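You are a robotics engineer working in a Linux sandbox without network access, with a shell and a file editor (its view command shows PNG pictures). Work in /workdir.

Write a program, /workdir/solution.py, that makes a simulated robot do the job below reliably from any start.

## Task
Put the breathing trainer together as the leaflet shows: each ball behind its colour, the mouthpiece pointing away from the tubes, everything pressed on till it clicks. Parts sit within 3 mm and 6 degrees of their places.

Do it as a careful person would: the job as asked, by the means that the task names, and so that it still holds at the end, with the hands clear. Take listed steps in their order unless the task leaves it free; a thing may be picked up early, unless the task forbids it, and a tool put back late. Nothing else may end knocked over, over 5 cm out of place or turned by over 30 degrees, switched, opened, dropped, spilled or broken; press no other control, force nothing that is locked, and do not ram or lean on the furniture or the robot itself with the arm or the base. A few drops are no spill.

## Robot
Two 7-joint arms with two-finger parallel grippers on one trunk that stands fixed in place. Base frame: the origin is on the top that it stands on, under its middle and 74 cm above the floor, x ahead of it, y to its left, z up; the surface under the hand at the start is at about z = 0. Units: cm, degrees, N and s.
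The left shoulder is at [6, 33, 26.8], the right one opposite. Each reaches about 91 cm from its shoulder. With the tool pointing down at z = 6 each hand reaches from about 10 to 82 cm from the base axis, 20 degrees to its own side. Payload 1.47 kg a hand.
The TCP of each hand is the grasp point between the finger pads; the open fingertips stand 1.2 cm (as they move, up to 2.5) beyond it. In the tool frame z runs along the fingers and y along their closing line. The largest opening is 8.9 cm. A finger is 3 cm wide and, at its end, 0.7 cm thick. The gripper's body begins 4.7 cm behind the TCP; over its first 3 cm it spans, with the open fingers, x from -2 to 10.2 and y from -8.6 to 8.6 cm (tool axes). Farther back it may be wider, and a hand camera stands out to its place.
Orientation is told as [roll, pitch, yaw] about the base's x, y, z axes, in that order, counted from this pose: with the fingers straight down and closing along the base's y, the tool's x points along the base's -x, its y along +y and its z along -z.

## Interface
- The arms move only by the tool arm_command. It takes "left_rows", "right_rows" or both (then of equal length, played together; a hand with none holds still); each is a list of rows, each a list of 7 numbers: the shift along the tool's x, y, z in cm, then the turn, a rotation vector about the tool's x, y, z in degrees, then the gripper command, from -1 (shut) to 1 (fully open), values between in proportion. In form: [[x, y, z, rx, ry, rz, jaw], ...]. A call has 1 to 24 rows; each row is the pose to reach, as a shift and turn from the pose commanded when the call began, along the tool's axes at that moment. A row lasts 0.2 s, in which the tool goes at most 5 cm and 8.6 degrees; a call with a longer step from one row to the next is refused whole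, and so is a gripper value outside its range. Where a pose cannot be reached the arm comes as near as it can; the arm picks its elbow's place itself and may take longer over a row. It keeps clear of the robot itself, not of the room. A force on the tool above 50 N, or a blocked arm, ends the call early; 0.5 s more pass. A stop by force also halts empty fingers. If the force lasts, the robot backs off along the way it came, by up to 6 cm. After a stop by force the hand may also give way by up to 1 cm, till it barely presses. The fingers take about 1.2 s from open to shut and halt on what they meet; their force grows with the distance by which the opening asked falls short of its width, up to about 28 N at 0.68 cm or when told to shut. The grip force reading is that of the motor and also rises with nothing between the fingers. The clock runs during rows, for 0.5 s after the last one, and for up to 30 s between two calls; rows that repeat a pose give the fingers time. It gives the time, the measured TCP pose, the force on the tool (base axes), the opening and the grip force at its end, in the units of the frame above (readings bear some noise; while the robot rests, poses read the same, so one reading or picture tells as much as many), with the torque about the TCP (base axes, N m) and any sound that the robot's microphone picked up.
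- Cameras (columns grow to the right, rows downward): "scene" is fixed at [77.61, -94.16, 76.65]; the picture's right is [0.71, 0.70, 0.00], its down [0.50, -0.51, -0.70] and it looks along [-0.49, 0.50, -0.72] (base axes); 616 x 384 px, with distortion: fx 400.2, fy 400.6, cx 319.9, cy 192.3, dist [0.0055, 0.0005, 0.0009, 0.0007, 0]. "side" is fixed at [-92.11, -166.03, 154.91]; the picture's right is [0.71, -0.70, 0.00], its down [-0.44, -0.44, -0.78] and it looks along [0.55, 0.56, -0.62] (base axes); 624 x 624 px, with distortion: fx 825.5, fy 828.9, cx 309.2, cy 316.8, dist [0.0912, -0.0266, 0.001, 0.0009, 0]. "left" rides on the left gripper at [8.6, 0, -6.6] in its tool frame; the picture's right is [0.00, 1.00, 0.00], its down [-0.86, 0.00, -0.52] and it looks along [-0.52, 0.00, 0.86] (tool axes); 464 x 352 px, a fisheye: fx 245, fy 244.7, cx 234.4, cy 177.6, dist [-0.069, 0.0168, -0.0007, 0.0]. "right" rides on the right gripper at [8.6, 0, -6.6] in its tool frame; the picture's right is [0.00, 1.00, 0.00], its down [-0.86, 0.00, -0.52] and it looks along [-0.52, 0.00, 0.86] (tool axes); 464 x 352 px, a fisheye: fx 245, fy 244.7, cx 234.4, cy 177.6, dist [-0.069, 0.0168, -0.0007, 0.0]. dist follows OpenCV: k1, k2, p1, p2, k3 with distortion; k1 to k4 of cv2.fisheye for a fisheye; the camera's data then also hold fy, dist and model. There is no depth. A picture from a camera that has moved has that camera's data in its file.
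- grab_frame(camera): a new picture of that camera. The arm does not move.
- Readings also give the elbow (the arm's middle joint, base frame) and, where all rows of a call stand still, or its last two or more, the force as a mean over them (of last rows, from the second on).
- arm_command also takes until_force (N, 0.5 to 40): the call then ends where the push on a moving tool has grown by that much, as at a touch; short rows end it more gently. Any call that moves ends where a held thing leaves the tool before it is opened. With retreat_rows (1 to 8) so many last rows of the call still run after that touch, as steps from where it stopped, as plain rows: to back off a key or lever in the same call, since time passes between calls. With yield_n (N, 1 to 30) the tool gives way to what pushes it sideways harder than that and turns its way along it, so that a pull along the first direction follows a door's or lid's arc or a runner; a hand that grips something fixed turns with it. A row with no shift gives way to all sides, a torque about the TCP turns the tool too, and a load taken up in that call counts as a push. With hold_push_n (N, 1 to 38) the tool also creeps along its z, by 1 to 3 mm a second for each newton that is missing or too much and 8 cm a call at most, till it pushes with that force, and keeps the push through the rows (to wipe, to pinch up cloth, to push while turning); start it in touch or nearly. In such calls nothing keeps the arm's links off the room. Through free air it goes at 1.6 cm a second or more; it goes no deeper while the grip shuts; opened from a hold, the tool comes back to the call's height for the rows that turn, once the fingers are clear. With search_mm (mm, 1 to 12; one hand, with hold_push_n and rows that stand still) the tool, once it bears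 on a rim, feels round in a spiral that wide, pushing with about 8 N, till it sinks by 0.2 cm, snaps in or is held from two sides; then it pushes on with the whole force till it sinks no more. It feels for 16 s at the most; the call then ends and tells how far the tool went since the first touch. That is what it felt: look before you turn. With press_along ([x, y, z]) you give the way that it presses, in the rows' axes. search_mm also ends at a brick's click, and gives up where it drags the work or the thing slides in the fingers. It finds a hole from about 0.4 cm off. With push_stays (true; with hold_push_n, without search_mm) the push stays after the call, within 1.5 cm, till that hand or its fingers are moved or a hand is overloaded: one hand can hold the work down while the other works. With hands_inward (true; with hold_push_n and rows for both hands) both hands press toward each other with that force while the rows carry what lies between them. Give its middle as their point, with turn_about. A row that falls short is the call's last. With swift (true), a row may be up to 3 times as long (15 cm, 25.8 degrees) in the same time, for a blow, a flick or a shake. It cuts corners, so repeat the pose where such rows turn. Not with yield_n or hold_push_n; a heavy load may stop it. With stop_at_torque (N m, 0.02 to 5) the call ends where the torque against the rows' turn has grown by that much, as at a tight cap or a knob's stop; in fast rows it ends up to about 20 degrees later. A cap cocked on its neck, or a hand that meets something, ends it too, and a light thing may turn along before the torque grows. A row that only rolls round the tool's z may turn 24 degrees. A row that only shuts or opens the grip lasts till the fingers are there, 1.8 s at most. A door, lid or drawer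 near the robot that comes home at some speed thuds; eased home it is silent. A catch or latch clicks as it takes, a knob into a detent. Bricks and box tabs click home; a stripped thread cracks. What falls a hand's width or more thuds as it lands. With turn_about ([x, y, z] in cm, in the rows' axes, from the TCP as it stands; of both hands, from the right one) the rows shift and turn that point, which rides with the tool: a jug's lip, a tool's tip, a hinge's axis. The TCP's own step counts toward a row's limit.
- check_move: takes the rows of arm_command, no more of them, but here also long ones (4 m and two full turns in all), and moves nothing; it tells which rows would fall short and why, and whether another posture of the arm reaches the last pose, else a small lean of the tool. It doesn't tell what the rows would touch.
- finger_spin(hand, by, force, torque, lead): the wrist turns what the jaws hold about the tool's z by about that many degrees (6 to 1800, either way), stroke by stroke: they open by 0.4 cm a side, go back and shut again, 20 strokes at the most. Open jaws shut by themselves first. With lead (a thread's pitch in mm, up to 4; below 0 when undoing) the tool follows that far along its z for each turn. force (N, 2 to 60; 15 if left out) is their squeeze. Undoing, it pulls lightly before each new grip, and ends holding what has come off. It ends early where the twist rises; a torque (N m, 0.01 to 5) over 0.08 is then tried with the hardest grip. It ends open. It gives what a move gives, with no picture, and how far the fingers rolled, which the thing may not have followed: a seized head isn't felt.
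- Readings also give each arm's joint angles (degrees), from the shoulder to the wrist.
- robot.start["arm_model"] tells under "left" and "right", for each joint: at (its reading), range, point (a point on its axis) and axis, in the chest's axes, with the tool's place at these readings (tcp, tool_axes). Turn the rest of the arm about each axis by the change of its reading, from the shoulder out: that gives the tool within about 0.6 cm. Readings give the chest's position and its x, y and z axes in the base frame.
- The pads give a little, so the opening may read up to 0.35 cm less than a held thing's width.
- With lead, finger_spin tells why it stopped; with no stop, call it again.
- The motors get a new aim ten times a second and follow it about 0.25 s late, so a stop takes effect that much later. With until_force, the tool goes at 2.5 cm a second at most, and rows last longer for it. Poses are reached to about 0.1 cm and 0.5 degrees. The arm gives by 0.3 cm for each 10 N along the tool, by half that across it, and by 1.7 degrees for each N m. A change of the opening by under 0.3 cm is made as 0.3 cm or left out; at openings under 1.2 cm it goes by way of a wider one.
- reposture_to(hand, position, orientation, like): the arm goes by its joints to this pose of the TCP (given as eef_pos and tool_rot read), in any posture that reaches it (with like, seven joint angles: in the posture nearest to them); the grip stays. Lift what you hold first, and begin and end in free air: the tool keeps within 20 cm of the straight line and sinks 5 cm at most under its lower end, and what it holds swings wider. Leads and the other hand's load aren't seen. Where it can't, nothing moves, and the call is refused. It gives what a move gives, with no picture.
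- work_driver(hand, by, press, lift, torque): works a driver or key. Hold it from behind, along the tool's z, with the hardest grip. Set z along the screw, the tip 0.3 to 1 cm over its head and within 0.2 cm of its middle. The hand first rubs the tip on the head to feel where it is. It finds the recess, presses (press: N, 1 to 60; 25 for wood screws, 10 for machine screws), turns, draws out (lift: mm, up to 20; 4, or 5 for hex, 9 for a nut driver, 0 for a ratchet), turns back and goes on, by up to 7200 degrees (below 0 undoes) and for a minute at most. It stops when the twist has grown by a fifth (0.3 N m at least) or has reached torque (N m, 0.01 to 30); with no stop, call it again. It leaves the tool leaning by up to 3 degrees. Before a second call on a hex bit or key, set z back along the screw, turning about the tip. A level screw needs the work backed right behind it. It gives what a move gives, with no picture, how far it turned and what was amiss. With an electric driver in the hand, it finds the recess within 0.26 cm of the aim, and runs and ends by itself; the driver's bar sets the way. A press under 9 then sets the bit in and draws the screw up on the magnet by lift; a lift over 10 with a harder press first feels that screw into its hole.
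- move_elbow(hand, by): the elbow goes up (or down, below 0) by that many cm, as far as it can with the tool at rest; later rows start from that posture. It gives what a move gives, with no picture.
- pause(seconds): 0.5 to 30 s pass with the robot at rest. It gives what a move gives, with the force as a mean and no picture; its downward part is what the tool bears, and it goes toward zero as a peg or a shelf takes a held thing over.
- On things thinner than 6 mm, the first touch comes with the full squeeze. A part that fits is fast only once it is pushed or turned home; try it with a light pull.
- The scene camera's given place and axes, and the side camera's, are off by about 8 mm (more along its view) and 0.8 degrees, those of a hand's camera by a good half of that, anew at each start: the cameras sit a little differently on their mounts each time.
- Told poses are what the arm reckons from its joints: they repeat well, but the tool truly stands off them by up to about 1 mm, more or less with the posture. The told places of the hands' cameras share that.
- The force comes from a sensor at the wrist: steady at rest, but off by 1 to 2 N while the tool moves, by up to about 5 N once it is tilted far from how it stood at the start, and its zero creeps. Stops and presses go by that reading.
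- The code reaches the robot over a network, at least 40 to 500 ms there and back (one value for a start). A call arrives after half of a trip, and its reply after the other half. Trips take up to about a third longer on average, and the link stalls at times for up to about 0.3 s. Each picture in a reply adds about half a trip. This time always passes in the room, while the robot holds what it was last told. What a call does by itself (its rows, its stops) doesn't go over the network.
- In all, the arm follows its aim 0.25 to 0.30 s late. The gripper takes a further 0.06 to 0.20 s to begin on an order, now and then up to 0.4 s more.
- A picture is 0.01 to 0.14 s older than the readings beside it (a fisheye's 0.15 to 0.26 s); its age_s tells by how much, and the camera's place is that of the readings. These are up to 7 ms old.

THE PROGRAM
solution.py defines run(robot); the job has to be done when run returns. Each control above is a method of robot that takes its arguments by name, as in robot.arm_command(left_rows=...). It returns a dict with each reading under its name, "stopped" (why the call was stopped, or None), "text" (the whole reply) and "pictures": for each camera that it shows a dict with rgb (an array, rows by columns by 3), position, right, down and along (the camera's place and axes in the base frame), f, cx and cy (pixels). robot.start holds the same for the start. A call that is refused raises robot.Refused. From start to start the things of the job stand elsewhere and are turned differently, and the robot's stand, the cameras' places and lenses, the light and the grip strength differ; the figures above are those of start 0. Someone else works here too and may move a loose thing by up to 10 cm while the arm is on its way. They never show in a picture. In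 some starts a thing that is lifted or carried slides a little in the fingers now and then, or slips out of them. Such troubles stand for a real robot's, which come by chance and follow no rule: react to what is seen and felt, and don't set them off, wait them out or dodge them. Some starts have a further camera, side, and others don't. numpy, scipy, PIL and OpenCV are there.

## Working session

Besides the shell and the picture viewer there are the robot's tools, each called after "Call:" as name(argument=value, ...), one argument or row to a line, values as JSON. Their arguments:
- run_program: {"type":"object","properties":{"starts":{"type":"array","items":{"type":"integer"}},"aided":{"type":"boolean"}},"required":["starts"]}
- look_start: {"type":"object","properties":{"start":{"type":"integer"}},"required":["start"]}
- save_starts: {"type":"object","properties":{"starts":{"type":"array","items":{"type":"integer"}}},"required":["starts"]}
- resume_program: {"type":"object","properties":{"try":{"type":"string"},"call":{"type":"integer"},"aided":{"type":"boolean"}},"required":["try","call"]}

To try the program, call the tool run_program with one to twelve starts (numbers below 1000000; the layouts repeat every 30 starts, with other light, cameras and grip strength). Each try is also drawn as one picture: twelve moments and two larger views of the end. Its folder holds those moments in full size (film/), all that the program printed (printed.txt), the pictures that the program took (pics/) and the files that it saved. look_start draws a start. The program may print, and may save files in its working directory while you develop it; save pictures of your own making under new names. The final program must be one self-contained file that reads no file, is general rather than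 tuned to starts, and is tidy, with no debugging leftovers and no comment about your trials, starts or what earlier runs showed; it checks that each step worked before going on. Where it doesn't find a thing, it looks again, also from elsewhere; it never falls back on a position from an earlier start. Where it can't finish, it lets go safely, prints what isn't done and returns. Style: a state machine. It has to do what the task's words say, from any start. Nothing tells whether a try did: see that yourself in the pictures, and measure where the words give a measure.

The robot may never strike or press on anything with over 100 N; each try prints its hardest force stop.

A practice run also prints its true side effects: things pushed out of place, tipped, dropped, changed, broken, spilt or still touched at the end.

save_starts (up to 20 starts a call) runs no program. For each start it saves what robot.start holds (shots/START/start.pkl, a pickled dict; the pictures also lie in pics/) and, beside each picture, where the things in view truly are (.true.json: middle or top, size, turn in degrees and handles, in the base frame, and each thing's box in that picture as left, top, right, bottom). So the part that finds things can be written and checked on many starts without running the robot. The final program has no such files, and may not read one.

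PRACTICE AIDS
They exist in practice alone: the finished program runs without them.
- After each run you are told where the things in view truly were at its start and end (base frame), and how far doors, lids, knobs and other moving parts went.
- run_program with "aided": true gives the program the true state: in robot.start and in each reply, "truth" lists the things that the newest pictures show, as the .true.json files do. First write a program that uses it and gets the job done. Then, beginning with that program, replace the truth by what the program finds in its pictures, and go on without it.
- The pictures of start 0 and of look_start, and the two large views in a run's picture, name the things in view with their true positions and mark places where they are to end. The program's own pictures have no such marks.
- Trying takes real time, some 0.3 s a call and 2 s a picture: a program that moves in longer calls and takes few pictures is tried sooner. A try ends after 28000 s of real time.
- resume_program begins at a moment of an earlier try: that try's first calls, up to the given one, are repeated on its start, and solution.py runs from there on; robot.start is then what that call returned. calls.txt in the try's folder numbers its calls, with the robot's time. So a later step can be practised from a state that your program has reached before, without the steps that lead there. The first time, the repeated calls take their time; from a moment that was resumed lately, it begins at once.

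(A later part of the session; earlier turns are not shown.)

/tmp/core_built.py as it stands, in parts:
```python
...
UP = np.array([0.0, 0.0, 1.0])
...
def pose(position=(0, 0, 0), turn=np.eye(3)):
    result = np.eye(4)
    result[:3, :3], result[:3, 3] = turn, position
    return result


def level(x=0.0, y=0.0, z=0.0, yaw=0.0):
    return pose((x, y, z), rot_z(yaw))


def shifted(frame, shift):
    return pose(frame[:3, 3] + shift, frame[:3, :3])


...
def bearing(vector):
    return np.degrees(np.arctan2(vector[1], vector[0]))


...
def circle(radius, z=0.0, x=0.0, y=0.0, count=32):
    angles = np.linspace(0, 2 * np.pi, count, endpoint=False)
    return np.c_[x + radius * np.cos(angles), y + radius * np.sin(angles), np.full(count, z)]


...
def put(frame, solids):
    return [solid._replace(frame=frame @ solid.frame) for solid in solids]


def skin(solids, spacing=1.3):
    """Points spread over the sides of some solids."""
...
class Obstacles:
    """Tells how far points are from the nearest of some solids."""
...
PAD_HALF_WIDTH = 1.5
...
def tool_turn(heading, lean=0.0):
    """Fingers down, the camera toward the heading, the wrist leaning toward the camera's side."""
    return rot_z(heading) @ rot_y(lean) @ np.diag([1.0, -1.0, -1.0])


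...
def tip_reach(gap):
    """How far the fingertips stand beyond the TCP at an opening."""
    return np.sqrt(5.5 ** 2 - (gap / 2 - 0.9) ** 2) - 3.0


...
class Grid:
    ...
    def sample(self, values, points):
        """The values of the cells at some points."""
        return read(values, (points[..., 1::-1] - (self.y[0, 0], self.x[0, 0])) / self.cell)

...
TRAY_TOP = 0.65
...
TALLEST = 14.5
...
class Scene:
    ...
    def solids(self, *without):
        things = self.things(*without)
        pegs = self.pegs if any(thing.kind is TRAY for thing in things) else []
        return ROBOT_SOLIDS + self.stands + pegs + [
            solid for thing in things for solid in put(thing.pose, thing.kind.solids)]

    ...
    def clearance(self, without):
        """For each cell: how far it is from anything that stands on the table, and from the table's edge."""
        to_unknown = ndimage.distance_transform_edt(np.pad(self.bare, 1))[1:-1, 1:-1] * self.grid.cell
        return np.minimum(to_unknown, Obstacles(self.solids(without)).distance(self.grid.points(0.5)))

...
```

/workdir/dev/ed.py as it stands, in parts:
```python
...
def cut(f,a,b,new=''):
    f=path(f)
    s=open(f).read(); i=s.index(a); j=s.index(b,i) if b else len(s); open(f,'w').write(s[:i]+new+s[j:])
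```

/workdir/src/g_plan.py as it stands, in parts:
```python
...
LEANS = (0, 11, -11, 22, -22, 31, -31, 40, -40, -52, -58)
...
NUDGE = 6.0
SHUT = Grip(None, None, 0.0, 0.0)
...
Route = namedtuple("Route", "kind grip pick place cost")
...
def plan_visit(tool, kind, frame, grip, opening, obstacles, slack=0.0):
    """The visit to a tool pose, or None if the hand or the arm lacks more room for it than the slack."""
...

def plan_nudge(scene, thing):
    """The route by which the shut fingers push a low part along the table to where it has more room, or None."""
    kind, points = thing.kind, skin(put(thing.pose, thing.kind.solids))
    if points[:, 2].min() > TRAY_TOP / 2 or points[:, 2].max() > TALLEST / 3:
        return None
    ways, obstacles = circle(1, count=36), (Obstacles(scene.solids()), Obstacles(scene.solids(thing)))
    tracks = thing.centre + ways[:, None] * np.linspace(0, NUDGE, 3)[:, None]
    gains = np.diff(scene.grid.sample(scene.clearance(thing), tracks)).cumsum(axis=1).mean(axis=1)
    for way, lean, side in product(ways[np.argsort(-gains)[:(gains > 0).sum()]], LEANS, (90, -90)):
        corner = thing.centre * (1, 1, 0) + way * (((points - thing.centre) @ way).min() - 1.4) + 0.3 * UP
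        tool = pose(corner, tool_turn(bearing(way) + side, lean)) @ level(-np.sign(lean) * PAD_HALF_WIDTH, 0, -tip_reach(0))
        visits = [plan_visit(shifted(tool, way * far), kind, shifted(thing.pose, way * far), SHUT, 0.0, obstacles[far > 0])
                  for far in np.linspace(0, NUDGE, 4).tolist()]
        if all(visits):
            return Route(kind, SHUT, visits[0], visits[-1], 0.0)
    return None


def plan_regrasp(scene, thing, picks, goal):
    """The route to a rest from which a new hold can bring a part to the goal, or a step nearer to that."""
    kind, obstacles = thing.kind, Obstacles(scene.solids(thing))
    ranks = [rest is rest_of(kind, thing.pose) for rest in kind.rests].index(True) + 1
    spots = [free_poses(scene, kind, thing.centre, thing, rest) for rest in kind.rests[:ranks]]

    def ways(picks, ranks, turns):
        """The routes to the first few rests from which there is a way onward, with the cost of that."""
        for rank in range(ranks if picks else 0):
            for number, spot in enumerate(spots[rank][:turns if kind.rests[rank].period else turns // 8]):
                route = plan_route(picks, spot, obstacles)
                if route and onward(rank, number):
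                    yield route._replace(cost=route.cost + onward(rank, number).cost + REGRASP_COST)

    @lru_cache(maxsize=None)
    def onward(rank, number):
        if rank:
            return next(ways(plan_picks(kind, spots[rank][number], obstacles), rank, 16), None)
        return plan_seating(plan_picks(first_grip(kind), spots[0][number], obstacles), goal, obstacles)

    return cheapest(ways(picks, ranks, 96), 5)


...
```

```bash
cd /workdir/dev && cat t_nudge.py truthscene.py core.py t_plan.py; cat /tmp/a.py; cat build.py; cat ../src/d_vision.py
```

```text
from truthscene import *
import time
from multiprocessing import Pool
def one(a):
    r,az,yaw,ri,ki=a
    sc=scene_of(5); g=sc.grid; sc.bare=(g.y>-60)&(g.y<30)&(g.x<46)&(g.x>-2); steps=leaflet_steps(COLOURS)
    for st in steps[:ki]: sc.loose.remove(sc.of_kind(st.kind)[0]); sc.seated.append(st)
    kind=steps[ki].kind; sc.loose.remove(sc.of_kind(kind)[0]); p=SHOULDER+rot_z(az)[:,0]*r
    th=Thing(kind,level(*p[:2],0,yaw)@kind.rests[ri].pose); th.pose=shifted(th.pose,(p-apply(th.pose,skin(kind.solids).mean(0)))*(1,1,0)); sc.loose.append(th); out=[]; t0=time.time()
    for k in range(5):
        P=plan_next(sc,th,steps,())
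        if not P: out.append('NONE'); break
        t,R=P.thing,P.route
        if P.to_seat: break
        out.append('%s%s(%d>%d)(%.0f,%.0f)'%(R.kind.name[0],'NUDGE' if R.grip is SHUT else '',between(R.pick.tool[:3,2],-UP),between(R.place.tool[:3,2],-UP),*(R.place.part-t.pose)[:2,3])); t.pose=R.place.part
    return '%s %s %.0fs '%(kind.name,a,time.time()-t0)+' '.join(out)
if __name__=='__main__':
    jobs=[(r,az,yaw,ri,8) for r in (9.5,10,11) for az,yaw,ri in ((-54,13,2),(-54,103,2),(-54,193,2),(-54,283,2),(-10,40,0),(-80,0,1))]
    for l in Pool(2).imap(one,jobs): print(l,flush=True)
from core import *
import json,glob
def truth_of(s):
    T={}
    for f in glob.glob(f'/workdir/shots/{s}/pics/*.true.json'):
        d=json.load(open(f)); d=d if isinstance(d,list) else d.get('things',d)
        for t in d:
            if 'size' in t: T[(t['name'],round(t['centre'][0]),round(t['centre'][1]))]=t
    return list(T.values())
def true_thing(t):
    n=t['name']; c=np.array(t['centre'],float); y=t.get('yaw',0)
    if n=='trainer base': return Thing(BASE,level(c[0],c[1],c[2]-6.85,y))
    if n=='peg drainer': return Thing(TRAY,level(c[0],c[1],0,y))
    if n=='clear tube': return Thing(TUBE,level(c[0],c[1],c[2]-5.75))
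    if 'ball' in n: return Thing(BALLS[n.split()[0]],level(*c))
    if n=='trainer cover': return Thing(COVER,level(c[0],c[1],c[2]-.9,y))
    if n=='air filter': return Thing(FILTER,level(c[0],c[1],c[2]-1.92))
    if n=='mouthpiece':
        if t['tilt']>45: return Thing(MOUTHPIECE,level(c[0],c[1],0,y+171)@MOUTHPIECE.rests[1].pose)
        return Thing(MOUTHPIECE,level(*c,y)@pose((0,1.05,-1.55)))
def scene_of(s):
    sc=Scene(); T=truth_of(s); sc.stands=None
    for t in T:
        th=true_thing(t)
        if th: sc.loose.append(th)
        if t['name']=='leaflet':
            sheet=level(*t['centre'][:2],0,t['yaw']+90)@level(-10.3)@pose(turn=rot_y(LEAFLET_TILT))
            sc.stands=put(sheet,[box(12,LEAFLET_WIDTH+2,0,LEAFLET_LENGTH,6)])
    return sc
import sys; sys.path.insert(0,'/workdir/dev')
import build
open('/tmp/core_built.py','w').write(build.source())
exec(compile(build.source(),'/tmp/core_built.py','exec'))
np.set_printoptions(precision=2,suppress=True,linewidth=160)
from truthscene import *
import time,sys
from multiprocessing import Pool
def desc(v): 
    z=v.tool[:3,2]; return '%d/%.1f'%(between(z,-UP),v.cost)
def one(s):
    sc=scene_of(s)
    if sc.stands is None:
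        sheet=level(47,-45,0,0)@pose(turn=rot_y(LEAFLET_TILT)); sc.stands=put(sheet,[box(12,LEAFLET_WIDTH+2,0,LEAFLET_LENGTH,6)])
    ys=[t.pose[1,3] for t in sc.loose]; g=sc.grid; sc.bare=(g.y>min(ys)-6)&(g.y<max(ys)+8)&(g.x<46)
    base=sc.of_kind(BASE)[0]; out=[]; t0=time.time(); steps=leaflet_steps(COLOURS)
    for st in steps:
        th=sc.of_kind(st.kind)[0]
        for k in range(4):
            P=plan_next(sc,th,steps,())
            if not P: out.append(st.kind.name[:3]+' NONE'); break
            t,r=P.thing,P.route
            if P.to_seat:
                if r.cost>5: out.append(st.kind.name[:3]+' '+desc(r.pick)+'>'+desc(r.place))
                break
            out.append('move %s (%.0f,%.0f,%.0f)>(%.0f,%.0f,%.0f) '%(r.kind.name[:3],*t.pose[:2,3],bearing(t.pose[:3,1])-90,*r.place.part[:2,3],bearing(r.place.part[:3,0]))+desc(r.pick)+'>'+desc(r.place)); t.pose=r.place.part
        sc.take(th); sc.seated.append(st)
    return '%d %.0fs '%(s,time.time()-t0)+' | '.join(out)
if __name__=='__main__':
    for l in Pool(2).imap(one,[int(a) for a in sys.argv[1:]] or range(30)): print(l,flush=True)
import sys; sys.path.insert(0,'/workdir/dev')
from truthscene import *
sc=scene_of(5); g=sc.grid; sc.bare=(g.y>-60)&(g.y<30)&(g.x<46)&(g.x>-2); steps=leaflet_steps(COLOURS); ki=8
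for st in steps[:ki]: sc.loose.remove(sc.of_kind(st.kind)[0]); sc.seated.append(st)
kind=MOUTHPIECE; sc.loose.remove(sc.of_kind(kind)[0])
for ri in (2,3):
    F=level(0,0,0,-77)@kind.rests[ri].pose
    if F[1,2]>0: break
F=shifted(F,((11.9,-41.1,0)-apply(F,(0,-1.05,1.55)))*(1,1,0)); print(F)
thing=Thing(kind,F); sc.loose.append(thing)
points=skin(put(thing.pose, thing.kind.solids)); print(points[:,2].min(),points[:,2].max(),thing.centre)
ways, obstacles = circle(1, count=36), (Obstacles(sc.solids()), Obstacles(sc.solids(thing)))
tracks = thing.centre + ways[:, None] * np.linspace(0, NUDGE, 3)[:, None]
gains = np.diff(sc.grid.sample(sc.clearance(thing), tracks)).cumsum(axis=1).mean(axis=1)
print(gains)
for k in np.nonzero(gains>0)[0]:
    way=ways[k]; best=[]
    for lean,side in product(LEANS,(90,-90)):
        corner = thing.centre * (1, 1, 0) + way * (((points - thing.centre) @ way).min() - 1.4) + 0.3 * UP
        tool = pose(corner, tool_turn(bearing(way) + side, lean)) @ level(-np.sign(lean) * PAD_HALF_WIDTH, 0, -tip_reach(0))
        T=[shifted(tool,way*f+UP*z) for f in (0,2,4,6) for z in np.linspace(0,15,9)]
        ko=min(KEEP_OUT.distance(apply(t,hand_balls(0)[:,:3])).__sub__(hand_balls(0)[:,3:].sum(1)).min() for t in T)
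        best.append((round(float(ko),2),lean,side,round(float(hand_room([tool],hand_balls(0),obstacles[0])[0]),2),posture(tool) is not None))
    print(k*10,round(gains[k],1),sorted(best)[::-1][:2])
import sys,glob
def source(hooks=()):
    s=''.join(open(f).read() for f in sorted(glob.glob('/workdir/src/*.py')))
    for h in hooks: s+='\n'+open(f'/workdir/dev/hook_{h}.py').read()
    return s
if __name__=='__main__':
    out='/workdir/solution.py'
    open(out,'w').write(source(sys.argv[1:]).rstrip()+'\n')
# ---------------------------------------------------------------- pictures and fitting shapes to them

# How to get a channel from a white-balanced picture, the least step at an edge, and the least value inside it.
Channel = namedtuple("Channel", "formula step inside", defaults=(-np.inf,))
CHANNELS = {
    "blue": Channel(lambda r, g, b: b - r, 0.10, 0.15),
    "tint": Channel(lambda r, g, b: (b - r).clip(-0.02, 0.16), 0.025),
    "ink": Channel(lambda r, g, b: 0.85 * b - 1.15 * r, 0.035),
    "shade": Channel(lambda r, g, b: -(r + g) / 2, 0.06),
    "red": Channel(lambda r, g, b: r - g - 1.5 * (g - b).clip(0), 0.10, 0.15),
    "orange": Channel(lambda r, g, b: np.minimum(2 * (r - g) - (g - b).clip(0), 2.5 * (g - b)), 0.10, 0.12),
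    "yellow": Channel(lambda r, g, b: np.minimum(g - b - 0.6 * (r - g).clip(0), r - b), 0.07, 0.10),
    "green": Channel(lambda r, g, b: g - np.maximum(r, b), 0.06, 0.08),
    "paint": Channel(lambda r, g, b: np.maximum(r, g) - b, 0.12),
    "band": Channel(lambda r, g, b: g - r, 0.04),
    "white": Channel(lambda r, g, b: np.minimum(np.minimum(r, g), b), 0.10),
    "dark": Channel(lambda r, g, b: -b, 0.12),
}
SEEN_THROUGH_TUBES = ("ink", "red", "yellow", "green")
LOST_AGAINST_BLUE = ("tint", "ink")


class Lens:
    """What is learnt about the hand camera: its true seat on the mount, and its colour cast."""

    def __init__(self, start):
        self.mount = inv(tool_pose(start, "right")) @ told_camera(start["pictures"]["right"])
        self.offset = np.eye(4)
        self.cast = np.ones(3)


def told_camera(picture):
    axes = np.c_[picture["right"], picture["down"], picture["along"]]
    return pose(picture["position"], Rotation.from_matrix(axes).as_matrix())


class View:
    """A picture of the hand camera. Its blockers are the (pose, body) pairs of the hand."""

    def __init__(self, picture, lens, gap):
        self.picture, self.lens = picture, lens
        self.told = told_camera(picture)
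        self.tool = self.told @ inv(lens.mount)
        self.blockers = [(self.tool, body) for body in hand_bodies(round(gap, 1))]
        lit = ndimage.binary_opening(picture["rgb"].max(axis=2) < 22, iterations=3, border_value=1) == 0
        self.usable = ndimage.binary_erosion(lit, iterations=5).astype(np.float32)
        self.channels = {}

    @property
    def camera(self):
        return self.told @ self.lens.offset

    def channel(self, name):
        key = name, *self.lens.cast
        if key not in self.channels:
            rgb = (self.picture["rgb"] / self.lens.cast).astype(np.float32)
            rgb /= np.median(rgb[self.usable > 0].mean(axis=1))
            self.channels[key] = CHANNELS[name].formula(*rgb.transpose(2, 0, 1))
        return self.channels[key]

    def pixels(self, points, camera=None):
        x, y, z = np.moveaxis(apply(inv(self.camera if camera is None else camera), points), -1, 0)
        aside = np.hypot(x, y) + 1e-9
        angle = np.minimum(np.arctan2(aside, z), 1.6)
        scale = angle * np.polyval([*self.picture["dist"][::-1], 1], angle ** 2) / aside
        return np.stack([self.picture["f"] * x * scale + self.picture["cx"],
                         self.picture["fy"] * y * scale + self.picture["cy"]], axis=-1)

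    def shows(self, pixels):
        return read(self.usable, pixels) > 0.99


def read(image, pixels):
    """An image's values at some places between its pixels; 0 outside."""
    places = np.moveaxis(pixels, -1, 0)[::-1]
    return ndimage.map_coordinates(image, places, order=1, prefilter=False)


class Body:
    """A convex piece of a thing. With a channel, its outline is an edge to look for."""

    ridge = False

    def __init__(self, cloud, channel=None, clear=False):
        hull = ConvexHull(np.vstack(cloud))
        self.channel, self.clear = channel, clear
        self.planes = np.unique(hull.equations.round(5), axis=0)
        self.centre = hull.points[hull.vertices].mean(axis=0)
        self.size = norm(hull.points - self.centre, axis=1).max()
        face, corner = np.nonzero(hull.neighbors > np.arange(len(hull.neighbors))[:, None])
        self.faces = hull.equations[face], hull.equations[hull.neighbors[face, corner]]
        self.ends = [hull.points[hull.simplices[face, (corner + k) % 3]] for k in (1, 2)]

    def edges(self, eye):
        """The two ends and the outward direction of each piece of the outline."""
        on_outline = (self.faces[0] @ np.r_[eye, 1] > 0) != (self.faces[1] @ np.r_[eye, 1] > 0)
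        first, second = (ends[on_outline] for ends in self.ends)
        outward = unit(np.cross(second - first, first - eye))
        return first, second, outward * np.sign(((first - self.centre) * outward).sum(axis=1))[:, None]

    def met_at(self, eye, points, grown):
        """Where the rays from the eye to some points enter the body: 1 at the point, infinite if never."""
        rays = points - eye
        result = np.full(len(points), np.inf)
        near = norm(np.cross(unit(rays), self.centre - eye), axis=1) < self.size + 2 * abs(grown)
        if near.any():
            slope = rays[near] @ self.planes[:, :3].T + 1e-12
            crossing = (grown - self.planes @ np.r_[eye, 1]) / slope
            enter = np.where(slope < 0, crossing, -np.inf).max(axis=1)
            leave = np.where(slope > 0, crossing, np.inf).min(axis=1)
            result[near] = np.where((enter < leave) & (leave > 0), enter, np.inf)
        return result


class Ring:
    """A loop on a thing: the rim of a flat "spot", a band's "top" or "bottom", a thin "line" or its near "arc"."""

    def __init__(self, style, channel, points):
        self.channel, self.ridge = channel, style in ("line", "arc")
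        self.centre, self.points = points.mean(axis=0), points
        radial = unit(points - self.centre)
        axial = unit(np.cross(np.roll(radial, 1, axis=0), radial))
        self.outward = {"top": axial, "bottom": -axial}.get(style, radial)
        self.facing = {"spot": axial, "line": None}.get(style, radial)

    def edges(self, eye):
        seen = slice(None) if self.facing is None else (unit(eye - self.points) * self.facing).sum(axis=1) > 0.2
        return self.points[seen], np.roll(self.points, 1, axis=0)[seen], self.outward[seen]


def corners(xs, ys, zs):
    return np.array([(x, y, z) for x in xs for y in ys for z in zs], float)


@lru_cache(maxsize=None)
def hand_bodies(gap):
    half, tip = gap / 2, tip_reach(gap)
    width = (-PAD_HALF_WIDTH, PAD_HALF_WIDTH)
    bodies = [Body([corners((-2.2, 2.2), (-5, 5), (-4.7, -9))])]
    for side in (1, -1):
        root = corners(width, (side * half, side * (half + 1.8)), (tip - 3.8,))
        bodies.append(Body([root, corners(width, (side * half, side * (half + 0.8)), (tip,))]))
        bodies.append(Body([root, corners(width, (side * 0.8, side * (4.9 + 0.81 * half)), (-3.2 - 0.67 * half, -8))]))
    return bodies


def unblocked(eye, points, blockers, channel=None, grown=0.15):
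    """Which points are neither hidden by a blocker nor seen against one that looks alike."""
    free = np.ones(len(points), bool)
    for frame, body in blockers:
        blends = channel and (body.channel == channel or body.channel == "blue" and channel in LOST_AGAINST_BLUE)
        if blends or not (body.clear and channel in SEEN_THROUGH_TUBES):
            to_body = inv(frame)
            met = body.met_at(apply(to_body, eye), apply(to_body, points), grown)
            free &= met > (1e9 if blends else 1 - 2 * abs(grown) / norm(points - eye, axis=1))
    return free


def bodies_at(frame, shape):
    return [(frame, piece) for piece in shape if isinstance(piece, Body)]


def edge_points(piece, shape, eye, spacing):
    """Points on a piece's edge as seen from the eye, a given angle apart, with the ways along and out."""
    first, second, outward = piece.edges(eye)
    if not len(first):
        return first, second, outward
    lengths = np.r_[0, norm(unit(first - eye) - unit(second - eye), axis=1).cumsum()]
    count = int(np.clip(lengths[-1] / spacing, 10, 120))
    along = np.interp((np.arange(count) + 0.5) / count * lengths[-1], lengths, np.arange(len(lengths)))
    index = along.astype(int)
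    direction = second[index] - first[index]
    points = first[index] + direction * (along - index)[:, None]
    own = [pair for pair in bodies_at(np.eye(4), shape) if pair[1] is not piece]
    keep = unblocked(eye, points, own, piece.channel, -0.04 if isinstance(piece, Ring) else 0.03)
    return points[keep], unit(direction)[keep], outward[index][keep]


def edge_samples(piece, shape, frame, view, blockers):
    """Points on a piece's edge that the view shows: in the thing's frame, in the picture, and their normals."""
    eye = view.camera[:3, 3]
    points, direction, outward = edge_points(piece, shape, apply(inv(frame), eye), 0.01)
    here, ahead, outside = view.pixels(apply(frame, [points, points + 0.01 * direction, points + 0.01 * outward]))
    normals = unit((ahead - here)[:, ::-1] * (1, -1))
    normals *= np.where(((outside - here) * normals).sum(axis=1) < 0, -1, 1)[:, None]
    keep = view.shows(here) & unblocked(eye, apply(frame, points), view.blockers + blockers, piece.channel)
    return points[keep], here[keep], normals[keep]


def edge_offsets(view, piece, pixels, normals, span):
    """How far along each normal the edge lies in the picture; NaN where there is none."""
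    steps = np.arange(-span - 4, span + 4.1, 0.5)
    profiles = read(view.channel(piece.channel), pixels[:, None] + normals[:, None] * steps[:, None])
    if piece.ridge:
        smooth = ndimage.gaussian_filter1d(profiles, 1.8, axis=1, mode="nearest")
        flanks = np.roll(smooth, 7, axis=1), np.roll(smooth, -7, axis=1)
        is_line = smooth - np.maximum(*flanks) > 0.3 * (smooth - np.minimum(*flanks))
        response = (smooth - sum(flanks) / 2) * np.where(ndimage.maximum_filter1d(is_line, 3, axis=1), 1.5, 0)
    else:
        response = -ndimage.gaussian_filter1d(profiles, 1.6, axis=1, order=1, mode="nearest") * 5
    before, middle, after = response[:, 7:-9], response[:, 8:-8], response[:, 9:-7]
    peaks = (middle >= before) & (middle > after) & (middle > CHANNELS[piece.channel].step)
    peaks &= profiles[:, 4:-12] > CHANNELS[piece.channel].inside
    best = np.argmax(peaks * middle * (1 - 0.6 * (steps[8:-8] / span) ** 2), axis=1)
    before, middle, after, found = (a[np.arange(len(best)), best] for a in (before, middle, after, peaks))
    fraction = 0.25 * (before - after) / np.minimum(before - 2 * middle + after, -1e-9)
    return np.where(found, steps[8:-8][best] + fraction, np.nan)


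def small_move(values):
    return pose(values[:3], rot_vector(values[3:]))


# score: the share of the expected edges that were found in place; seen: how many points were tried.
Fit = namedtuple("Fit", "pose score seen")


def fit_shape(shape, guess, views, freedom, blockers=(), spans=(8, 4, 2), pivot=None, calibrate=False):
    """Moves a shape till its edges lie on those in the views.

    freedom tells how far it is expected to shift along and turn about the pivot's axes.
    With calibrate, the camera's seat on its mount is corrected as well.
    """
    if pivot is None:
        pivot = pose(apply(guess, shape[0].centre))
    if not views:
        return Fit(guess, 0.0, 0)
    lens = views[0].lens
    spread = np.r_[freedom, np.array([0.4, 0.4, 0.4, 0.5, 0.5, 0.5]) * calibrate]
    scales = np.diag(spread)[:, spread > 0]
    values, first_offset = np.zeros(scales.shape[1]), lens.offset

    def poses(values):
        change = scales @ values
        return pivot @ small_move(change[:6]) @ inv(pivot) @ guess, first_offset @ small_move(change[6:])

    def misses(values):
        frame, offset = poses(values)
        return np.concatenate([((view.pixels(apply(frame, points), view.told @ offset) - found) * normals).sum(axis=1)
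                               for view, points, found, normals in matches])

    for span in spans:
        frame, matches, owners = poses(values)[0], [], []
        for view in views:
            parts = []
            for number, piece in enumerate(shape):
                if piece.channel:
                    points, pixels, normals = edge_samples(piece, shape, frame, view, list(blockers))
                    if len(points):
                        offsets = edge_offsets(view, piece, pixels, normals, span)
                        parts.append((points, pixels + normals * offsets[:, None], normals))
                        owners += [number] * len(points)
            if parts:
                matches.append((view, *map(np.vstack, zip(*parts))))
        if len(owners) < 8:
            return Fit(guess, 0.0, 0)
        for _ in range(3):
            miss = misses(values)
            slopes = np.nan_to_num([(misses(values + 1e-3 * e) - miss) * 1e3 for e in np.eye(len(values))]).T
            miss = np.nan_to_num(miss)
            weighted = slopes.T / (1 + (4 * miss / span) ** 2)
            values = values - np.linalg.solve(weighted @ slopes + np.eye(len(values)), weighted @ miss + values)
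        lens.offset = poses(values)[1]
    ranges = np.concatenate([norm(apply(frame, points) - view.camera[:3, 3], axis=1) for view, points, _, _ in matches])
    hits = np.bincount(owners, np.nan_to_num(abs(misses(values)), nan=9) < np.maximum(1.0, 20 / ranges))
    tried = np.bincount(owners).clip(1e-9)
    score = np.exp(np.average(np.log(0.15 + hits / tried), weights=np.sqrt(tried))) - 0.15
    return Fit(poses(values)[0], score, len(owners))


class Grid:
    """Square cells over a part of the table."""

    def __init__(self, low, high, cell):
        self.cell = cell
        self.x, self.y = np.meshgrid(np.arange(low[0], high[0], cell), np.arange(low[1], high[1], cell), indexing="ij")

    def points(self, z=0.0):
        return np.dstack([self.x, self.y, np.full(self.x.shape, z)])

    def sample(self, values, points):
        """The values of the cells at some points."""
        return read(values, (points[..., 1::-1] - (self.y[0, 0], self.x[0, 0])) / self.cell)

    def project(self, view, image, z):
        """An image laid on the level plane at a height, and how well the view shows each cell."""
        points, eye = self.points(z), view.camera[:3, 3]
        pixels = view.pixels(points)
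        shown = view.shows(pixels)
        shown[shown] = unblocked(eye, points[shown], view.blockers)
        return read(image, pixels), shown * (30 / norm(points - eye, axis=2)) ** 4

    def contrast(self, image, inner, outers, enough):
        """For a stencil at each cell: the share of its inner points that stand out from their outer ones."""
        steps = np.round(np.array([inner, *outers]) / self.cell).astype(int)
        edge, (rows, columns) = abs(steps).max(), image.shape
        padded = np.pad(image, edge, mode="edge")
        total = np.zeros(image.shape, np.float32)
        for group in steps.transpose(1, 0, 2) + edge:
            inside, *outside = (padded[i:i + rows, j:j + columns] for i, j in group)
            total += (inside - np.maximum(outside[0], outside[-1])).clip(-enough / 4, enough)
        return total / (enough * len(inner))

    def peaks(self, scores, count, least):
        """The (x, y, layer) of the highest separate peaks in a stack of score maps."""
        best = scores.max(axis=0)
        rows, columns = np.nonzero((best == ndimage.maximum_filter(best, int(3 / self.cell))) & (best > least))
        order = np.argsort(-best[rows, columns])[:count]
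        return [(self.x[i, j], self.y[i, j], scores[:, i, j].argmax()) for i, j in zip(rows[order], columns[order])]


def likely_poses(shape, rest, floor, views, low, high):
    """Poses at which the pictures, laid on a level plane, show the outline that the shape has from above."""
    piece = shape[0]
    eye = apply(inv(rest.pose), 100 * UP)
    edges = [edge_points(other, shape, eye, 0.003) for other in shape if other.channel == piece.channel]
    points, _, outward = (np.vstack(arrays) for arrays in zip(*edges))
    chosen = np.linspace(0, len(points) - 1, min(len(points), 24)).astype(int)
    points, outward = apply(rest.pose, points[chosen]), unit(outward[chosen] @ rest.pose[:2, :3].T)
    depths = (0, -0.3, 0.3) if piece.ridge else (-0.6, 1.2)
    grid = Grid(low, high, 0.12 if piece.ridge else 0.35)
    stencil = np.array([points[:, :2] + depth * outward for depth in depths])
    yaws = np.arange(0, rest.period, 10 if rest.period == 180 else 20) if rest.period else [0]
    scores, weights = np.zeros((len(yaws), *grid.x.shape)), 0.03
    for view in views:
        image, weight = grid.project(view, view.channel(piece.channel), floor + np.median(points[:, 2]))
        if weight.max() > 0.05:
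            weights = weights + weight
            for layer, yaw in zip(scores, yaws):
                inner, *outers = stencil @ rot_z(yaw)[:2, :2].T
                layer += weight * grid.contrast(image, inner, outers, 2 * CHANNELS[piece.channel].step)
    turns = (0, 180) if rest.period == 180 else (0,)
    return [level(x, y, floor, yaws[layer] + turn) @ rest.pose
            for x, y, layer in grid.peaks(scores / weights, 6 if piece.ridge else 4, 0.25) for turn in turns]
```

```bash
cd /workdir/dev && cat ed.py && python3 - <<'E'
from ed import *
cut('g_plan','def plan_nudge','def plan_regrasp','''def plan_nudge(scene, thing):
    """The route by which the shut fingers push a low part along the table to where it has more room, or None."""
    kind, points = thing.kind, skin(put(thing.pose, thing.kind.solids))
    if points[:, 2].min() > TRAY_TOP / 2 or points[:, 2].max() > TALLEST / 3:
        return None
    obstacles = Obstacles(scene.solids()), Obstacles(scene.solids(thing))
    middle, ways = points.mean(axis=0) * (1, 1, 0), circle(1, count=36)
    room = scene.grid.sample(scene.clearance(thing), middle + ways[:, None] * np.linspace(0, NUDGE, 3)[:, None])
    gains = room.mean(axis=1) - room[:, 0]
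    for way, lean, side in product(ways[np.argsort(-gains)[:(gains > 0).sum()]], LEANS[:9], (90, -90)):
        behind, height = ((points - middle) @ way).min() - 1.4, 0.3 + PAD_HALF_WIDTH * np.sin(np.radians(abs(lean)))
        tool = pose(middle + behind * way + height * UP, tool_turn(bearing(way) + side, lean)) @ level(z=-tip_reach(0))
        visits = [plan_visit(shifted(tool, way * far), kind, shifted(thing.pose, way * far), SHUT, 0.0,
                             obstacles[far > 0]) for far in np.linspace(0, NUDGE, 4).tolist()]
        if all(visits):
            return Route(kind, SHUT, visits[0], visits[-1], 0.0)
    return None


''')
E
sed -n '/^def plan_nudge/,/^def plan_regrasp/p' ../src/g_plan.py | tail -8; timeout 560 python3 t_nudge.py
```

```text
def path(f): return '/workdir/'+(f if '/' in f else 'src/'+f+('' if f.endswith('.py') else '.py'))
def sub(f,a,b,n=1):
    f=path(f)
    s=open(f).read(); assert s.count(a)>=1,(f,a); open(f,'w').write(s.replace(a,b) if n==0 else s.replace(a,b,n))
def cut(f,a,b,new=''):
    f=path(f)
    s=open(f).read(); i=s.index(a); j=s.index(b,i) if b else len(s); open(f,'w').write(s[:i]+new+s[j:])
        visits = [plan_visit(shifted(tool, way * far), kind, shifted(thing.pose, way * far), SHUT, 0.0,
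                             obstacles[far > 0]) for far in np.linspace(0, NUDGE, 4).tolist()]
        if all(visits):
            return Route(kind, SHUT, visits[0], visits[-1], 0.0)
    return None


def plan_regrasp(scene, thing, picks, goal):
mouthpiece (9.5, -54, 13, 2, 8) 2s mNUDGE(40>40)(6,1) m(40>54)(15,-12)
mouthpiece (9.5, -54, 103, 2, 8) 4s mNUDGE(40>40)(6,1) m(31>31)(11,-9) m(52>42)(2,0)
mouthpiece (9.5, -54, 193, 2, 8) 4s m(31>31)(13,-11) m(58>36)(0,-2)
mouthpiece (9.5, -54, 283, 2, 8) 2s mNUDGE(40>40)(6,1) m(40>54)(12,-13)
mouthpiece (9.5, -10, 40, 0, 8) 1s NONE
mouthpiece (9.5, -80, 0, 1, 8) 2s mNUDGE(31>31)(6,-2) m(40>1)(17,-8)
mouthpiece (10, -54, 13, 2, 8) 2s mNUDGE(31>31)(6,1) m(40>54)(14,-11)
mouthpiece (10, -54, 103, 2, 8) 4s mNUDGE(31>31)(6,1) m(31>31)(10,-9) m(52>42)(2,0)
mouthpiece (10, -54, 193, 2, 8) 3s m(31>31)(13,-10) m(58>36)(0,-2)
mouthpiece (10, -54, 283, 2, 8) 1s m(40>54)(18,-12)
mouthpiece (10, -10, 40, 0, 8) 1s mNUDGE(31>31)(-0,-6)
mouthpiece (10, -80, 0, 1, 8) 1s m(40>1)(22,-10)
mouthpiece (11, -54, 13, 2, 8) 4s m(31>31)(17,-9) m(52>42)(2,0)
mouthpiece (11, -54, 103, 2, 8) 4s m(31>31)(20,-6) m(52>42)(-2,-1)
mouthpiece (11, -54, 193, 2, 8) 4s m(31>31)(13,-9) m(58>36)(0,-2)
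mouthpiece (11, -54, 283, 2, 8) 1s m(40>54)(17,-11)
mouthpiece (11, -10, 40, 0, 8) 1s mNUDGE(40>40)(2,-6)
mouthpiece (11, -80, 0, 1, 8) 1s m(40>1)(22,-9)
```

```bash
cd /workdir && python3 dev/build.py log && cat dev/hook_log.py dev/sum.py dev/hook_topple.py
```

```text
import pickle, time, traceback, sys
class Recorder:
    def __init__(s, robot):
        s.r=robot; s.start=robot.start; s.Refused=robot.Refused; s.f=open('calls.pkl','wb'); s.n=0; s.last=robot.start; s.truth=robot.start.get('truth') or []
        pickle.dump(robot.start,s.f)
    def __getattr__(s,name):
        def call(**kw):
            s.n+=1
            try: r=getattr(s.r,name)(**kw)
            except s.Refused as e:
                pickle.dump((name,kw,str(e)),s.f); s.f.flush(); raise
            pickle.dump((name,kw,{k:v for k,v in r.items() if k!='pictures' or name=='grab_frame'}),s.f); s.f.flush()
            s.last=r
            if 'pop' in ''.join(re.findall('heard:.*',r.get('text',''))): L('   !! POP | call',s.n)
            if name=='grab_frame': s.truth=r.get('truth') or []
            return r
        return call
LOG=open('log.txt','w')
def L(*a): print(*a,file=LOG,flush=True)
TN={'base':'trainer base','tray':'peg drainer','tube':'clear tube','cover':'trainer cover','filter':'air filter'}
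TC={'base':(0,0,6.85),'tray':(0,0,1),'tube':(0,0,5.75),'cover':(0,0,.9),'filter':(0,0,1.92),'mouthpiece':(0,-1.05,1.55)}
def f2(v): return '['+' '.join('%.2f'%x for x in v)+']'
def terr(kind,F,axes=np.eye(3)):
    c=apply(F,TC.get(kind.name,(0,0,0))); T=[t for t in REC.truth if t['name']==TN.get(kind.name,kind.name)]
    if not T: return 'at '+f2(c)
    t=min(T,key=lambda t:norm(c-t['centre']))
    return 'err '+f2((c-t['centre'])@axes)+(' dyaw %.1f'%wrap(bearing(F[:3,0])-t['yaw']) if not kind.form and t['tilt']<20 else '')+(' tilt %.1f/%d'%(between(F[:3,2],UP),t['tilt']) if kind.form!='ball' and kind.name!='base' else '')
def wrapf(owner,name,after):
    f=getattr(owner,name) if not isinstance(owner,dict) else owner[name]
    def g(*a,**k):
        r=f(*a,**k); after(r,*a,**k); return r
    if isinstance(owner,dict): owner[name]=g
    else: setattr(owner,name,g)
LASTFIT=[]
wrapf(globals(),'fit_shape',lambda r,*a,**k:LASTFIT.append(r))
def scores(n): 
    s=' '.join('%.2f/%d'%(f.score,f.seen) for f in LASTFIT[-n:]); LASTFIT.clear(); return s
wrapf(Scene,'track',lambda r,s,t,v:L('   track',t.kind.name,r,scores(3),terr(t.kind,t.pose)))
wrapf(Scene,'spot',lambda r,s,k,v,a:L('   spot',k.name,len(v),'views',f2(sorted([f.score for f in LASTFIT],reverse=True)[:5]),scores(1)and'',[terr(k,t.pose) for t in r[:4]]))
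def seatlog(r,s,st,v):
    seat=s.of_kind(BASE)[0].pose@st.seat
    if st.kind.form=='ball':
        P=apply(seat,np.vstack([circle(0.3,0.3),circle(0.6,0.3)]))
        return L('   inseat',st.name,r,f2([np.median(read(w.channel('paint'),w.pixels(P))) for w in v]),terr(st.kind,seat))
    F=LASTFIT[-1].pose; L('   inseat',st.name,r,scores(1),f2(step_between(seat,F)),terr(st.kind,F))
wrapf(Scene,'shows_in_seat',seatlog)
wrapf(Scene,'study',lambda r,s,t,v:L('   study',t.kind.name,r,len(v),'views',f2(sorted([f.score for f in LASTFIT],reverse=True)[:5]),scores(1)and'',terr(t.kind,t.pose)))
wrapf(Scene,'map_table',lambda r,s,v:L('   leaflet',[f2(apply(o.frame,(-6,0,-15.5))) for o in s.stands],[t['centre'] for t in REC.truth if t['name']=='leaflet']))
def dmove(h,a,b):
    return f2(np.r_[apply(b,h.grip.point)-apply(a,h.grip.point),np.degrees(Rotation.from_matrix(b[:3,:3]@a[:3,:3].T).as_rotvec())])
_init=Hold.__init__; _upd=Hold.update
def hinit(h,route,frame,v,bl):
    _init(h,route,frame,v,bl); L('   hold0',scores(1),'%.2f'%h.first_match,'bias',dmove(h,h.pose,h.bias@h.pose),terr(h.kind,v.tool@h.pose,v.tool[:3,:3]))
def hupd(h,v,bl):
    LASTFIT.clear(); old=h.pose; m=h._match(v,bl); _upd(h,v,bl); n=len(LASTFIT)
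    if not n: return L('   hold same',m and '%.2f'%m,terr(h.kind,v.tool@h.pose,v.tool[:3,:3]),'n',REC.n)
    f=LASTFIT[0]; LASTFIT.clear(); n=(n,round(float(m),2))
    L('   hold',n,'%.2f/%d'%(f.score,f.seen),'saw',dmove(h,old,inv(h.bias)@inv(v.tool)@f.pose),'' if old is h.pose else 'SLID '+dmove(h,old,h.pose),'gap',JOB.arm.gap,terr(h.kind,v.tool@h.pose,v.tool[:3,:3]),'n',REC.n)
Hold.__init__=hinit; Hold.update=hupd
wrapf(globals(),'plan_next',lambda r,*a:L('   plan',r and (r.thing.kind.name,r.to_seat,'lean %d>%d cost %.1f'%(between(r.route.pick.tool[:3,2],-UP),between(r.route.place.tool[:3,2],-UP),r.route.cost),f2(r.route.pick.part[:3,3]),f2(r.route.place.part[:3,3]))))
def short(a): return f2(apply(a.tool,JOB.hold.pose[:3,3])-apply(JOB.aim(),JOB.hold.pose[:3,3])) if JOB.hold else f2(a.tool[:3,3])
wrapf(Arm,'sink',lambda r,a,*b:b[1]>2.6 and L('   sink',r,f2(b),'short',short(a),'F',REC.last['right_ft_force'],re.findall('heard:.*',REC.last['text']),'n',REC.n))
wrapf(Arm,'bear_down',lambda r,a,*b:L('   bear 0 short',short(a),'cop',f2(r),'F',REC.last['right_ft_force'],'snap'*a.clicked,'n',REC.n))
wrapf(Job,'follow',lambda r,j,t,v:sys._getframe(2).f_code.co_name=='square_up' and L('   off_seat',f2(step_between(j.base.pose@j.place,j.arm.tool@j.hold.pose))))
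wrapf(Arm,'close_on',lambda r,a,w:L('   closed',a.gap,REC.last['right_finger_force'],REC.last['right_ft_force']))
wrapf(Job,'study_base',lambda r,j:L('   lens',f2(step_between(np.eye(4),j.lens.offset)),f2(j.lens.cast),terr(BASE,j.base.pose),[s.name for s in j.steps[3:6]]))
def logged(name):
    f=getattr(Job,name)
    def g(s):
        L(name.upper(),'call',REC.n,'t',REC.last.get('t'),'cpu %.0f'%time.process_time()); LASTFIT.clear()
        try: return f(s)
        except Exception as e:
            L('   !!',type(e).__name__,e,'| call',REC.n,'tool',f2(s.arm.tool[:3,3]),'gap',s.arm.gap,REC.last.get('stopped'),REC.last.get('right_ft_force'))
            if not isinstance(e,(Trouble,REC.Refused)): L(traceback.format_exc())
            raise
    setattr(Job,name,g)
for st in State:
    if st is not State.DONE: logged(st.name.lower())
def run(robot):
    global REC,JOB
    REC=Recorder(robot); JOB=Job(REC); JOB.run()
import sys,glob,re
for d in sorted(glob.glob(f'/workdir/runs/{sys.argv[1]}*')):
    try: L=open(d+'/log.txt').read().split('\n')
    except FileNotFoundError: continue
    out=[]; 
    for l in L:
        m=re.match(r"   plan \('([a-z ]+)', (\w+)",l)
        if m: out.append('| '+m[1][:3]+('' if m[2]=='True' else '>'))
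        m=re.match(r'   (sink|feel|bear) (True |False )?(\[.*?\]|\d+) short \[(.*?)\]',l)
        if m and '2.50' not in m[3]: out.append(('f' if m[1]=='feel' else 't' if m[1]=='bear' else 'P' if float(m[3].strip('[]').split()[1])>10 else 't')+('%.2f'%float(m[4].split()[2]))+('*' if 'snap' in l else ''))
        if l.startswith('VERIFY'): out.append('V')
        if l.startswith('FIND'): out.append('F')
        if 'Error' in l: out.append('ERROR '+l)
        if l.startswith('INSPECT'): out.append('END')
        if l.startswith('   DROP') or l.startswith('   LOST'): out.append(l.split()[0])
        if 'SLID' in l: out.append('SLID')
        if '!!' in l and 'slipped' not in l: out.append('!!'+re.sub(r'Trouble (the )?','',l[6:].split('|')[0]).strip()[:38]+'@'+re.search(r'call (\d+)',l)[1])
    print(d.split('/')[-1],' '.join(out)[:int(sys.argv[2]) if len(sys.argv)>2 else 900])
# practice only: lets parts go tilted, so that they land in any state; pulls one tube loose
TOPPLE=('tube','cover','filter','mouthpiece')
_rise=Job.rise; DROPPED=set(); RNG=np.random.default_rng(int(time.time()*1000)%100000)
def rise_and_drop(s):
    kind=s.steps and len(s.scene.seated)<len(s.steps) and s.step.kind
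    if sys._getframe(1).f_code.co_name=='pick' and s.plan.thing.kind is not BASE and kind.name not in DROPPED and kind.name in TOPPLE:
        DROPPED.add(kind.name); h=RNG.uniform(5,9)+3*(kind is COVER); L('   DROP',kind.name,'%.0f'%h,f2(s.plan.thing.centre))
        s.arm.glide(shifted(s.arm.tool,UP*h)); w=s.arm.held_width; back=s.arm.tool
        turn={'tube':(0,RNG.choice([-1,1])*14,0),'cover':(RNG.choice([-1,1])*38,0,0)}.get(kind.name,(RNG.normal()*12,RNG.normal()*12,0))
        s.arm.glide(s.arm.tool@pose(turn=rot_vector(turn)),TOUCH)
        s.arm.open_to(w+2.5); s.arm.glide(back,TOUCH); s.arm.jaw=-1.0; s.arm.held_width=w; s.arm._command([[0,0,0,0,0,0,-1.0]]*2)
    _rise(s)
Job.rise=rise_and_drop
_let=Job.let_go
def let_and_pop(s):
    if s.plan.to_seat and len(s.scene.seated)==2 and 'pop' not in DROPPED and s.arm.clicked:
        DROPPED.add('pop'); s.arm.ease_off()
        for k in range(8):
            if s.arm.popped: break
            s.arm.glide(shifted(s.arm.tool,UP*0.2))
        L('   PULLED',k,s.arm.popped,s.height()); s.arm.glide(shifted(s.arm.tool,-UP*max(s.height()-0.3,0)),4)
    _let(s)
Job.let_go=let_and_pop
```

Call:
run_program(
  starts=[125,185],
)

```text
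start 125: the program ran to its end; ended at 1095 s after 655 calls; force stops 0; side effects: none; picture: runs/034_start125/film.png
truly, at the start (base frame, cm): trainer base middle [16.9, -15.5, 6.9], turned 76.0 degrees; red ball middle [11.2, 2.4, 1.7], turned 175.0 degrees; yellow ball middle [12.2, 14.4, 1.7], turned 175.0 degrees; green ball middle [11.7, 8.4, 1.7], turned 175.0 degrees; clear tube middle [20.2, 13.7, 6.4], turned 175.0 degrees; clear tube middle [19.7, 7.7, 6.4], turned 175.0 degrees; clear tube middle [19.1, 1.7, 6.4], turned 175.0 degrees; trainer cover middle [38.4, -10.9, 0.9], turned 78.0 degrees; air filter middle [28.9, -28.1, 1.9], turned -111.0 degrees; mouthpiece middle [11.9, -41.1, 1.2], turned 112.0 degrees; leaflet middle [54.6, -15.5, 13.3], turned -91.0 degrees; blue lead middle [33.5, 24.7, 0.2]; peg drainer middle [15.7, 8.1, 1.0], turned -95.0 degrees; filter holder middle [22.0, -29.0, 0.5], turned -90.0 degrees; blue plug middle [18.7, 22.4, 0.6], turned -90.0 degrees; blue plug middle [18.7, 27.0, 0.6], turned -90.0 degrees
truly, at the end (base frame, cm): trainer base middle [17.1, -15.4, 6.9], turned 76.0 degrees; red ball middle [13.6, -19.5, 2.7], turned -124.0 degrees; yellow ball middle [14.5, -15.9, 2.7], turned 99.0 degrees; green ball middle [15.4, -12.1, 2.7], turned -143.0 degrees; clear tube middle [15.5, -12.2, 7.4], turned 155.0 degrees; clear tube middle [14.5, -15.8, 7.4], turned -44.0 degrees; clear tube middle [13.6, -19.5, 7.4], turned 30.0 degrees; trainer cover middle [14.8, -14.8, 13.4], turned 76.0 degrees; air filter middle [21.2, -11.4, 3.5], turned 90.0 degrees; mouthpiece middle [22.2, -11.7, 6.0], turned 76.0 degrees; filter holder middle [21.8, -30.3, 0.5], turned -78.0 degrees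; peg drainer middle [15.7, 8.0, 1.0], turned -95.0 degrees; leaflet middle [54.6, -15.5, 13.3], turned -91.0 degrees; blue plug middle [18.7, 22.4, 0.6], turned -90.0 degrees
pick: the part slipped out of the fingers
pick: the part slipped out of the fingers
verify: the filter is not where it was
carry: the part slipped out of the fingers
The trainer is together.

start 185: the program ran to its end; ended at 847 s after 457 calls; force stops 0; side effects: none; picture: runs/034_start185/film.png
truly, at the start (base frame, cm): trainer base middle [16.9, -15.5, 6.9], turned 76.0 degrees; red ball middle [11.2, 2.4, 1.7], turned 175.0 degrees; yellow ball middle [12.2, 14.4, 1.7], turned 175.0 degrees; green ball middle [11.7, 8.4, 1.7], turned 175.0 degrees; clear tube middle [20.2, 13.7, 6.4], turned 175.0 degrees; clear tube middle [19.7, 7.7, 6.4], turned 175.0 degrees; clear tube middle [19.1, 1.7, 6.4], turned 175.0 degrees; trainer cover middle [38.4, -10.9, 0.9], turned 78.0 degrees; air filter middle [28.9, -28.1, 1.9], turned -111.0 degrees; mouthpiece middle [11.9, -41.1, 1.2], turned 112.0 degrees; leaflet middle [54.6, -15.5, 13.3], turned -91.0 degrees; blue lead middle [33.5, 24.7, 0.2]; filter holder middle [22.0, -29.0, 0.5], turned -90.0 degrees; peg drainer middle [15.7, 8.1, 1.0], turned -95.0 degrees; red lead middle [33.4, 33.7, 0.2]; blue plug middle [18.7, 22.4, 0.6], turned -90.0 degrees
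truly, at the end (base frame, cm): trainer base middle [16.9, -15.6, 6.9], turned 76.0 degrees; red ball middle [13.3, -19.7, 2.7], turned -141.0 degrees; yellow ball middle [14.2, -16.0, 2.7], turned 85.0 degrees; green ball middle [15.1, -12.3, 2.7], turned -111.0 degrees; clear tube middle [15.2, -12.4, 7.4], turned 122.0 degrees; clear tube middle [14.3, -16.0, 7.4], turned 122.0 degrees; clear tube middle [13.4, -19.7, 7.4], turned -43.0 degrees; trainer cover middle [14.5, -15.0, 13.4], turned 76.0 degrees; air filter middle [20.9, -11.6, 3.5], turned -140.0 degrees; mouthpiece middle [21.9, -11.9, 6.0], turned 75.0 degrees; filter holder middle [22.0, -29.0, 0.5], turned -90.0 degrees; peg drainer middle [15.7, 8.0, 1.0], turned -95.0 degrees; leaflet middle [54.6, -15.5, 13.3], turned -91.0 degrees; blue plug middle [18.7, 22.4, 0.6], turned -90.0 degrees
pick: the part slipped out of the fingers
carry: the part slipped out of the fingers
The trainer is together.
```

```bash
cd /workdir && python3 dev/sum.py 034 1500; grep -n -A45 "NUDGE" runs/034_start185/log.txt | cut -c1-190 | head -80
```

```text
034_start125 F | tub t0.69 t0.10 P-0.03* | tub t0.10 P-0.02* | tub t0.10 P-0.01* | red SLID | yel | gre | cov F | cov t0.37 t0.13 P0.02* | fil F V !!filter is not where it was@329 F V | fil> F V | fil> | fil t0.07 P-0.03* V | mou> V | mou> SLID | mou> | mou t0.55 P0.04* END
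034_start185 F | tub t0.02 P-0.06* | tub t0.04 P-0.05* | tub t0.03 P-0.06* | red | yel | gre | cov F | cov> V | cov> F | cov t0.08 P-0.03* | fil t0.18 P0.05* V | mou> V | mou> SLID | mou> | mou t0.59 SLID P0.06* END
211:NUDGE call 345 t None cpu 61
212-   track mouthpiece True 0.99/64 at [11.73 -41.33 1.29]
213-VERIFY call 354 t 648.7 cpu 61
214-   spot mouthpiece 3 views [0.95 0.92 0.62 0.56 0.34]  ['at [17.00 -40.15 1.27]']
215-   study mouthpiece True 3 views [0.96 0.95 0.93 0.93 0.93]  at [16.99 -40.15 1.27]
216-CHOOSE call 363 t None cpu 69
217-   plan ('mouthpiece', False, 'lean 31>31 cost 22.7', '[18.45 -41.32 1.39]', '[31.84 -42.99 1.38]')
218-PICK call 363 t None cpu 71
219-   track mouthpiece True 0.96/63 at [17.01 -40.14 1.27]
220-   track mouthpiece True 0.98/88 0.97/150 0.96/150 at [16.97 -40.09 1.28]
221-   closed 3.11 28.0 [0.5, 1.5, 3.0]
222-   hold0 1.00/64 0.97 bias [0.02 -0.00 -0.02 0.98 -0.81 -1.34] at [16.85 -40.26 1.25]
223-CARRY call 377 t 697.8 cpu 71
224-   hold same 1.00 at [16.79 -40.28 17.32] n 379
225-SET_DOWN call 381 t 705.5 cpu 71
226-   hold (1, 0.23) 0.79/63 saw [0.11 0.00 0.03 -0.03 1.27 -0.02] SLID [0.11 0.00 0.03 -0.03 1.27 -0.02] gap 3.08 at [33.40 -43.82 17.25] n 383
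227-   hold (36, 0.67) 0.68/65 saw [-0.02 -0.00 0.03 -0.02 0.97 -0.02]  gap 3.08 at [33.53 -43.77 3.28] n 386
228-CHOOSE call 390 t 724.5 cpu 72
229-   plan ('mouthpiece', False, 'lean 52>42 cost 13.2', '[31.84 -42.99 1.38]', '[33.00 -45.00 0.00]')
230-PICK call 390 t 724.5 cpu 73
231-   track mouthpiece True 0.85/53 at [33.74 -43.89 1.28]
232-   track mouthpiece True 1.00/93 0.96/144 0.95/145 at [33.71 -43.88 1.35]
233-   closed 4.55 27.2 [0.6, 0.7, 1.1]
234-   hold0 0.82/87 0.85 bias [0.07 -0.07 -0.05 0.17 0.15 -0.15] at [33.70 -43.89 1.28]
235-CARRY call 404 t 753.9 cpu 73
236-   hold same 0.82 at [33.68 -43.93 17.28] n 406
237-SET_DOWN call 408 t 762.0 cpu 73
238-   hold same 0.76 at [31.97 -45.48 17.55] n 410
239-   hold same 0.70 at [31.86 -45.54 3.49] n 413
240-CHOOSE call 417 t 780.7 cpu 73
241-   plan ('mouthpiece', True, 'lean 0>0 cost 1.8', '[33.00 -45.00 0.00]', '[20.89 -11.69 4.40]')
242-PICK call 417 t 780.7 cpu 73
243-   track mouthpiece True 0.74/61 at [32.02 -45.49 1.55]
244-   track mouthpiece True 0.78/113 0.76/173 0.76/174 at [32.00 -45.45 1.55]
245-   closed 2.48 28.2 [0.5, 0.6, 0.8]
246-   hold0 0.83/113 0.87 bias [-0.02 -0.03 -0.10 -0.21 -0.63 0.62] at [32.00 -45.48 1.51]
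247-CARRY call 431 t 807.0 cpu 74
248-   hold same 0.87 at [31.92 -45.49 17.54] n 433
249-ALIGN call 434 t 811.6 cpu 74
250-   hold same 0.96 at [21.77 -11.99 17.44] n 436
251-   track base True 0.99/122 0.99/124 at [16.89 -15.58 6.85]
252-   hold same 0.92 at [21.82 -12.03 8.32] n 439
253-   track base True 0.98/117 0.99/238 0.99/241 at [16.86 -15.60 6.85]
254-FEEL call 439 t None cpu 74
255-   bear 0 short [0.02 0.03 0.59] cop [1.05 -0.75] F [-1.0, -1.9, 7.2]  n 445
256-SQUARE_UP call 445 t 828.7 cpu 74
```

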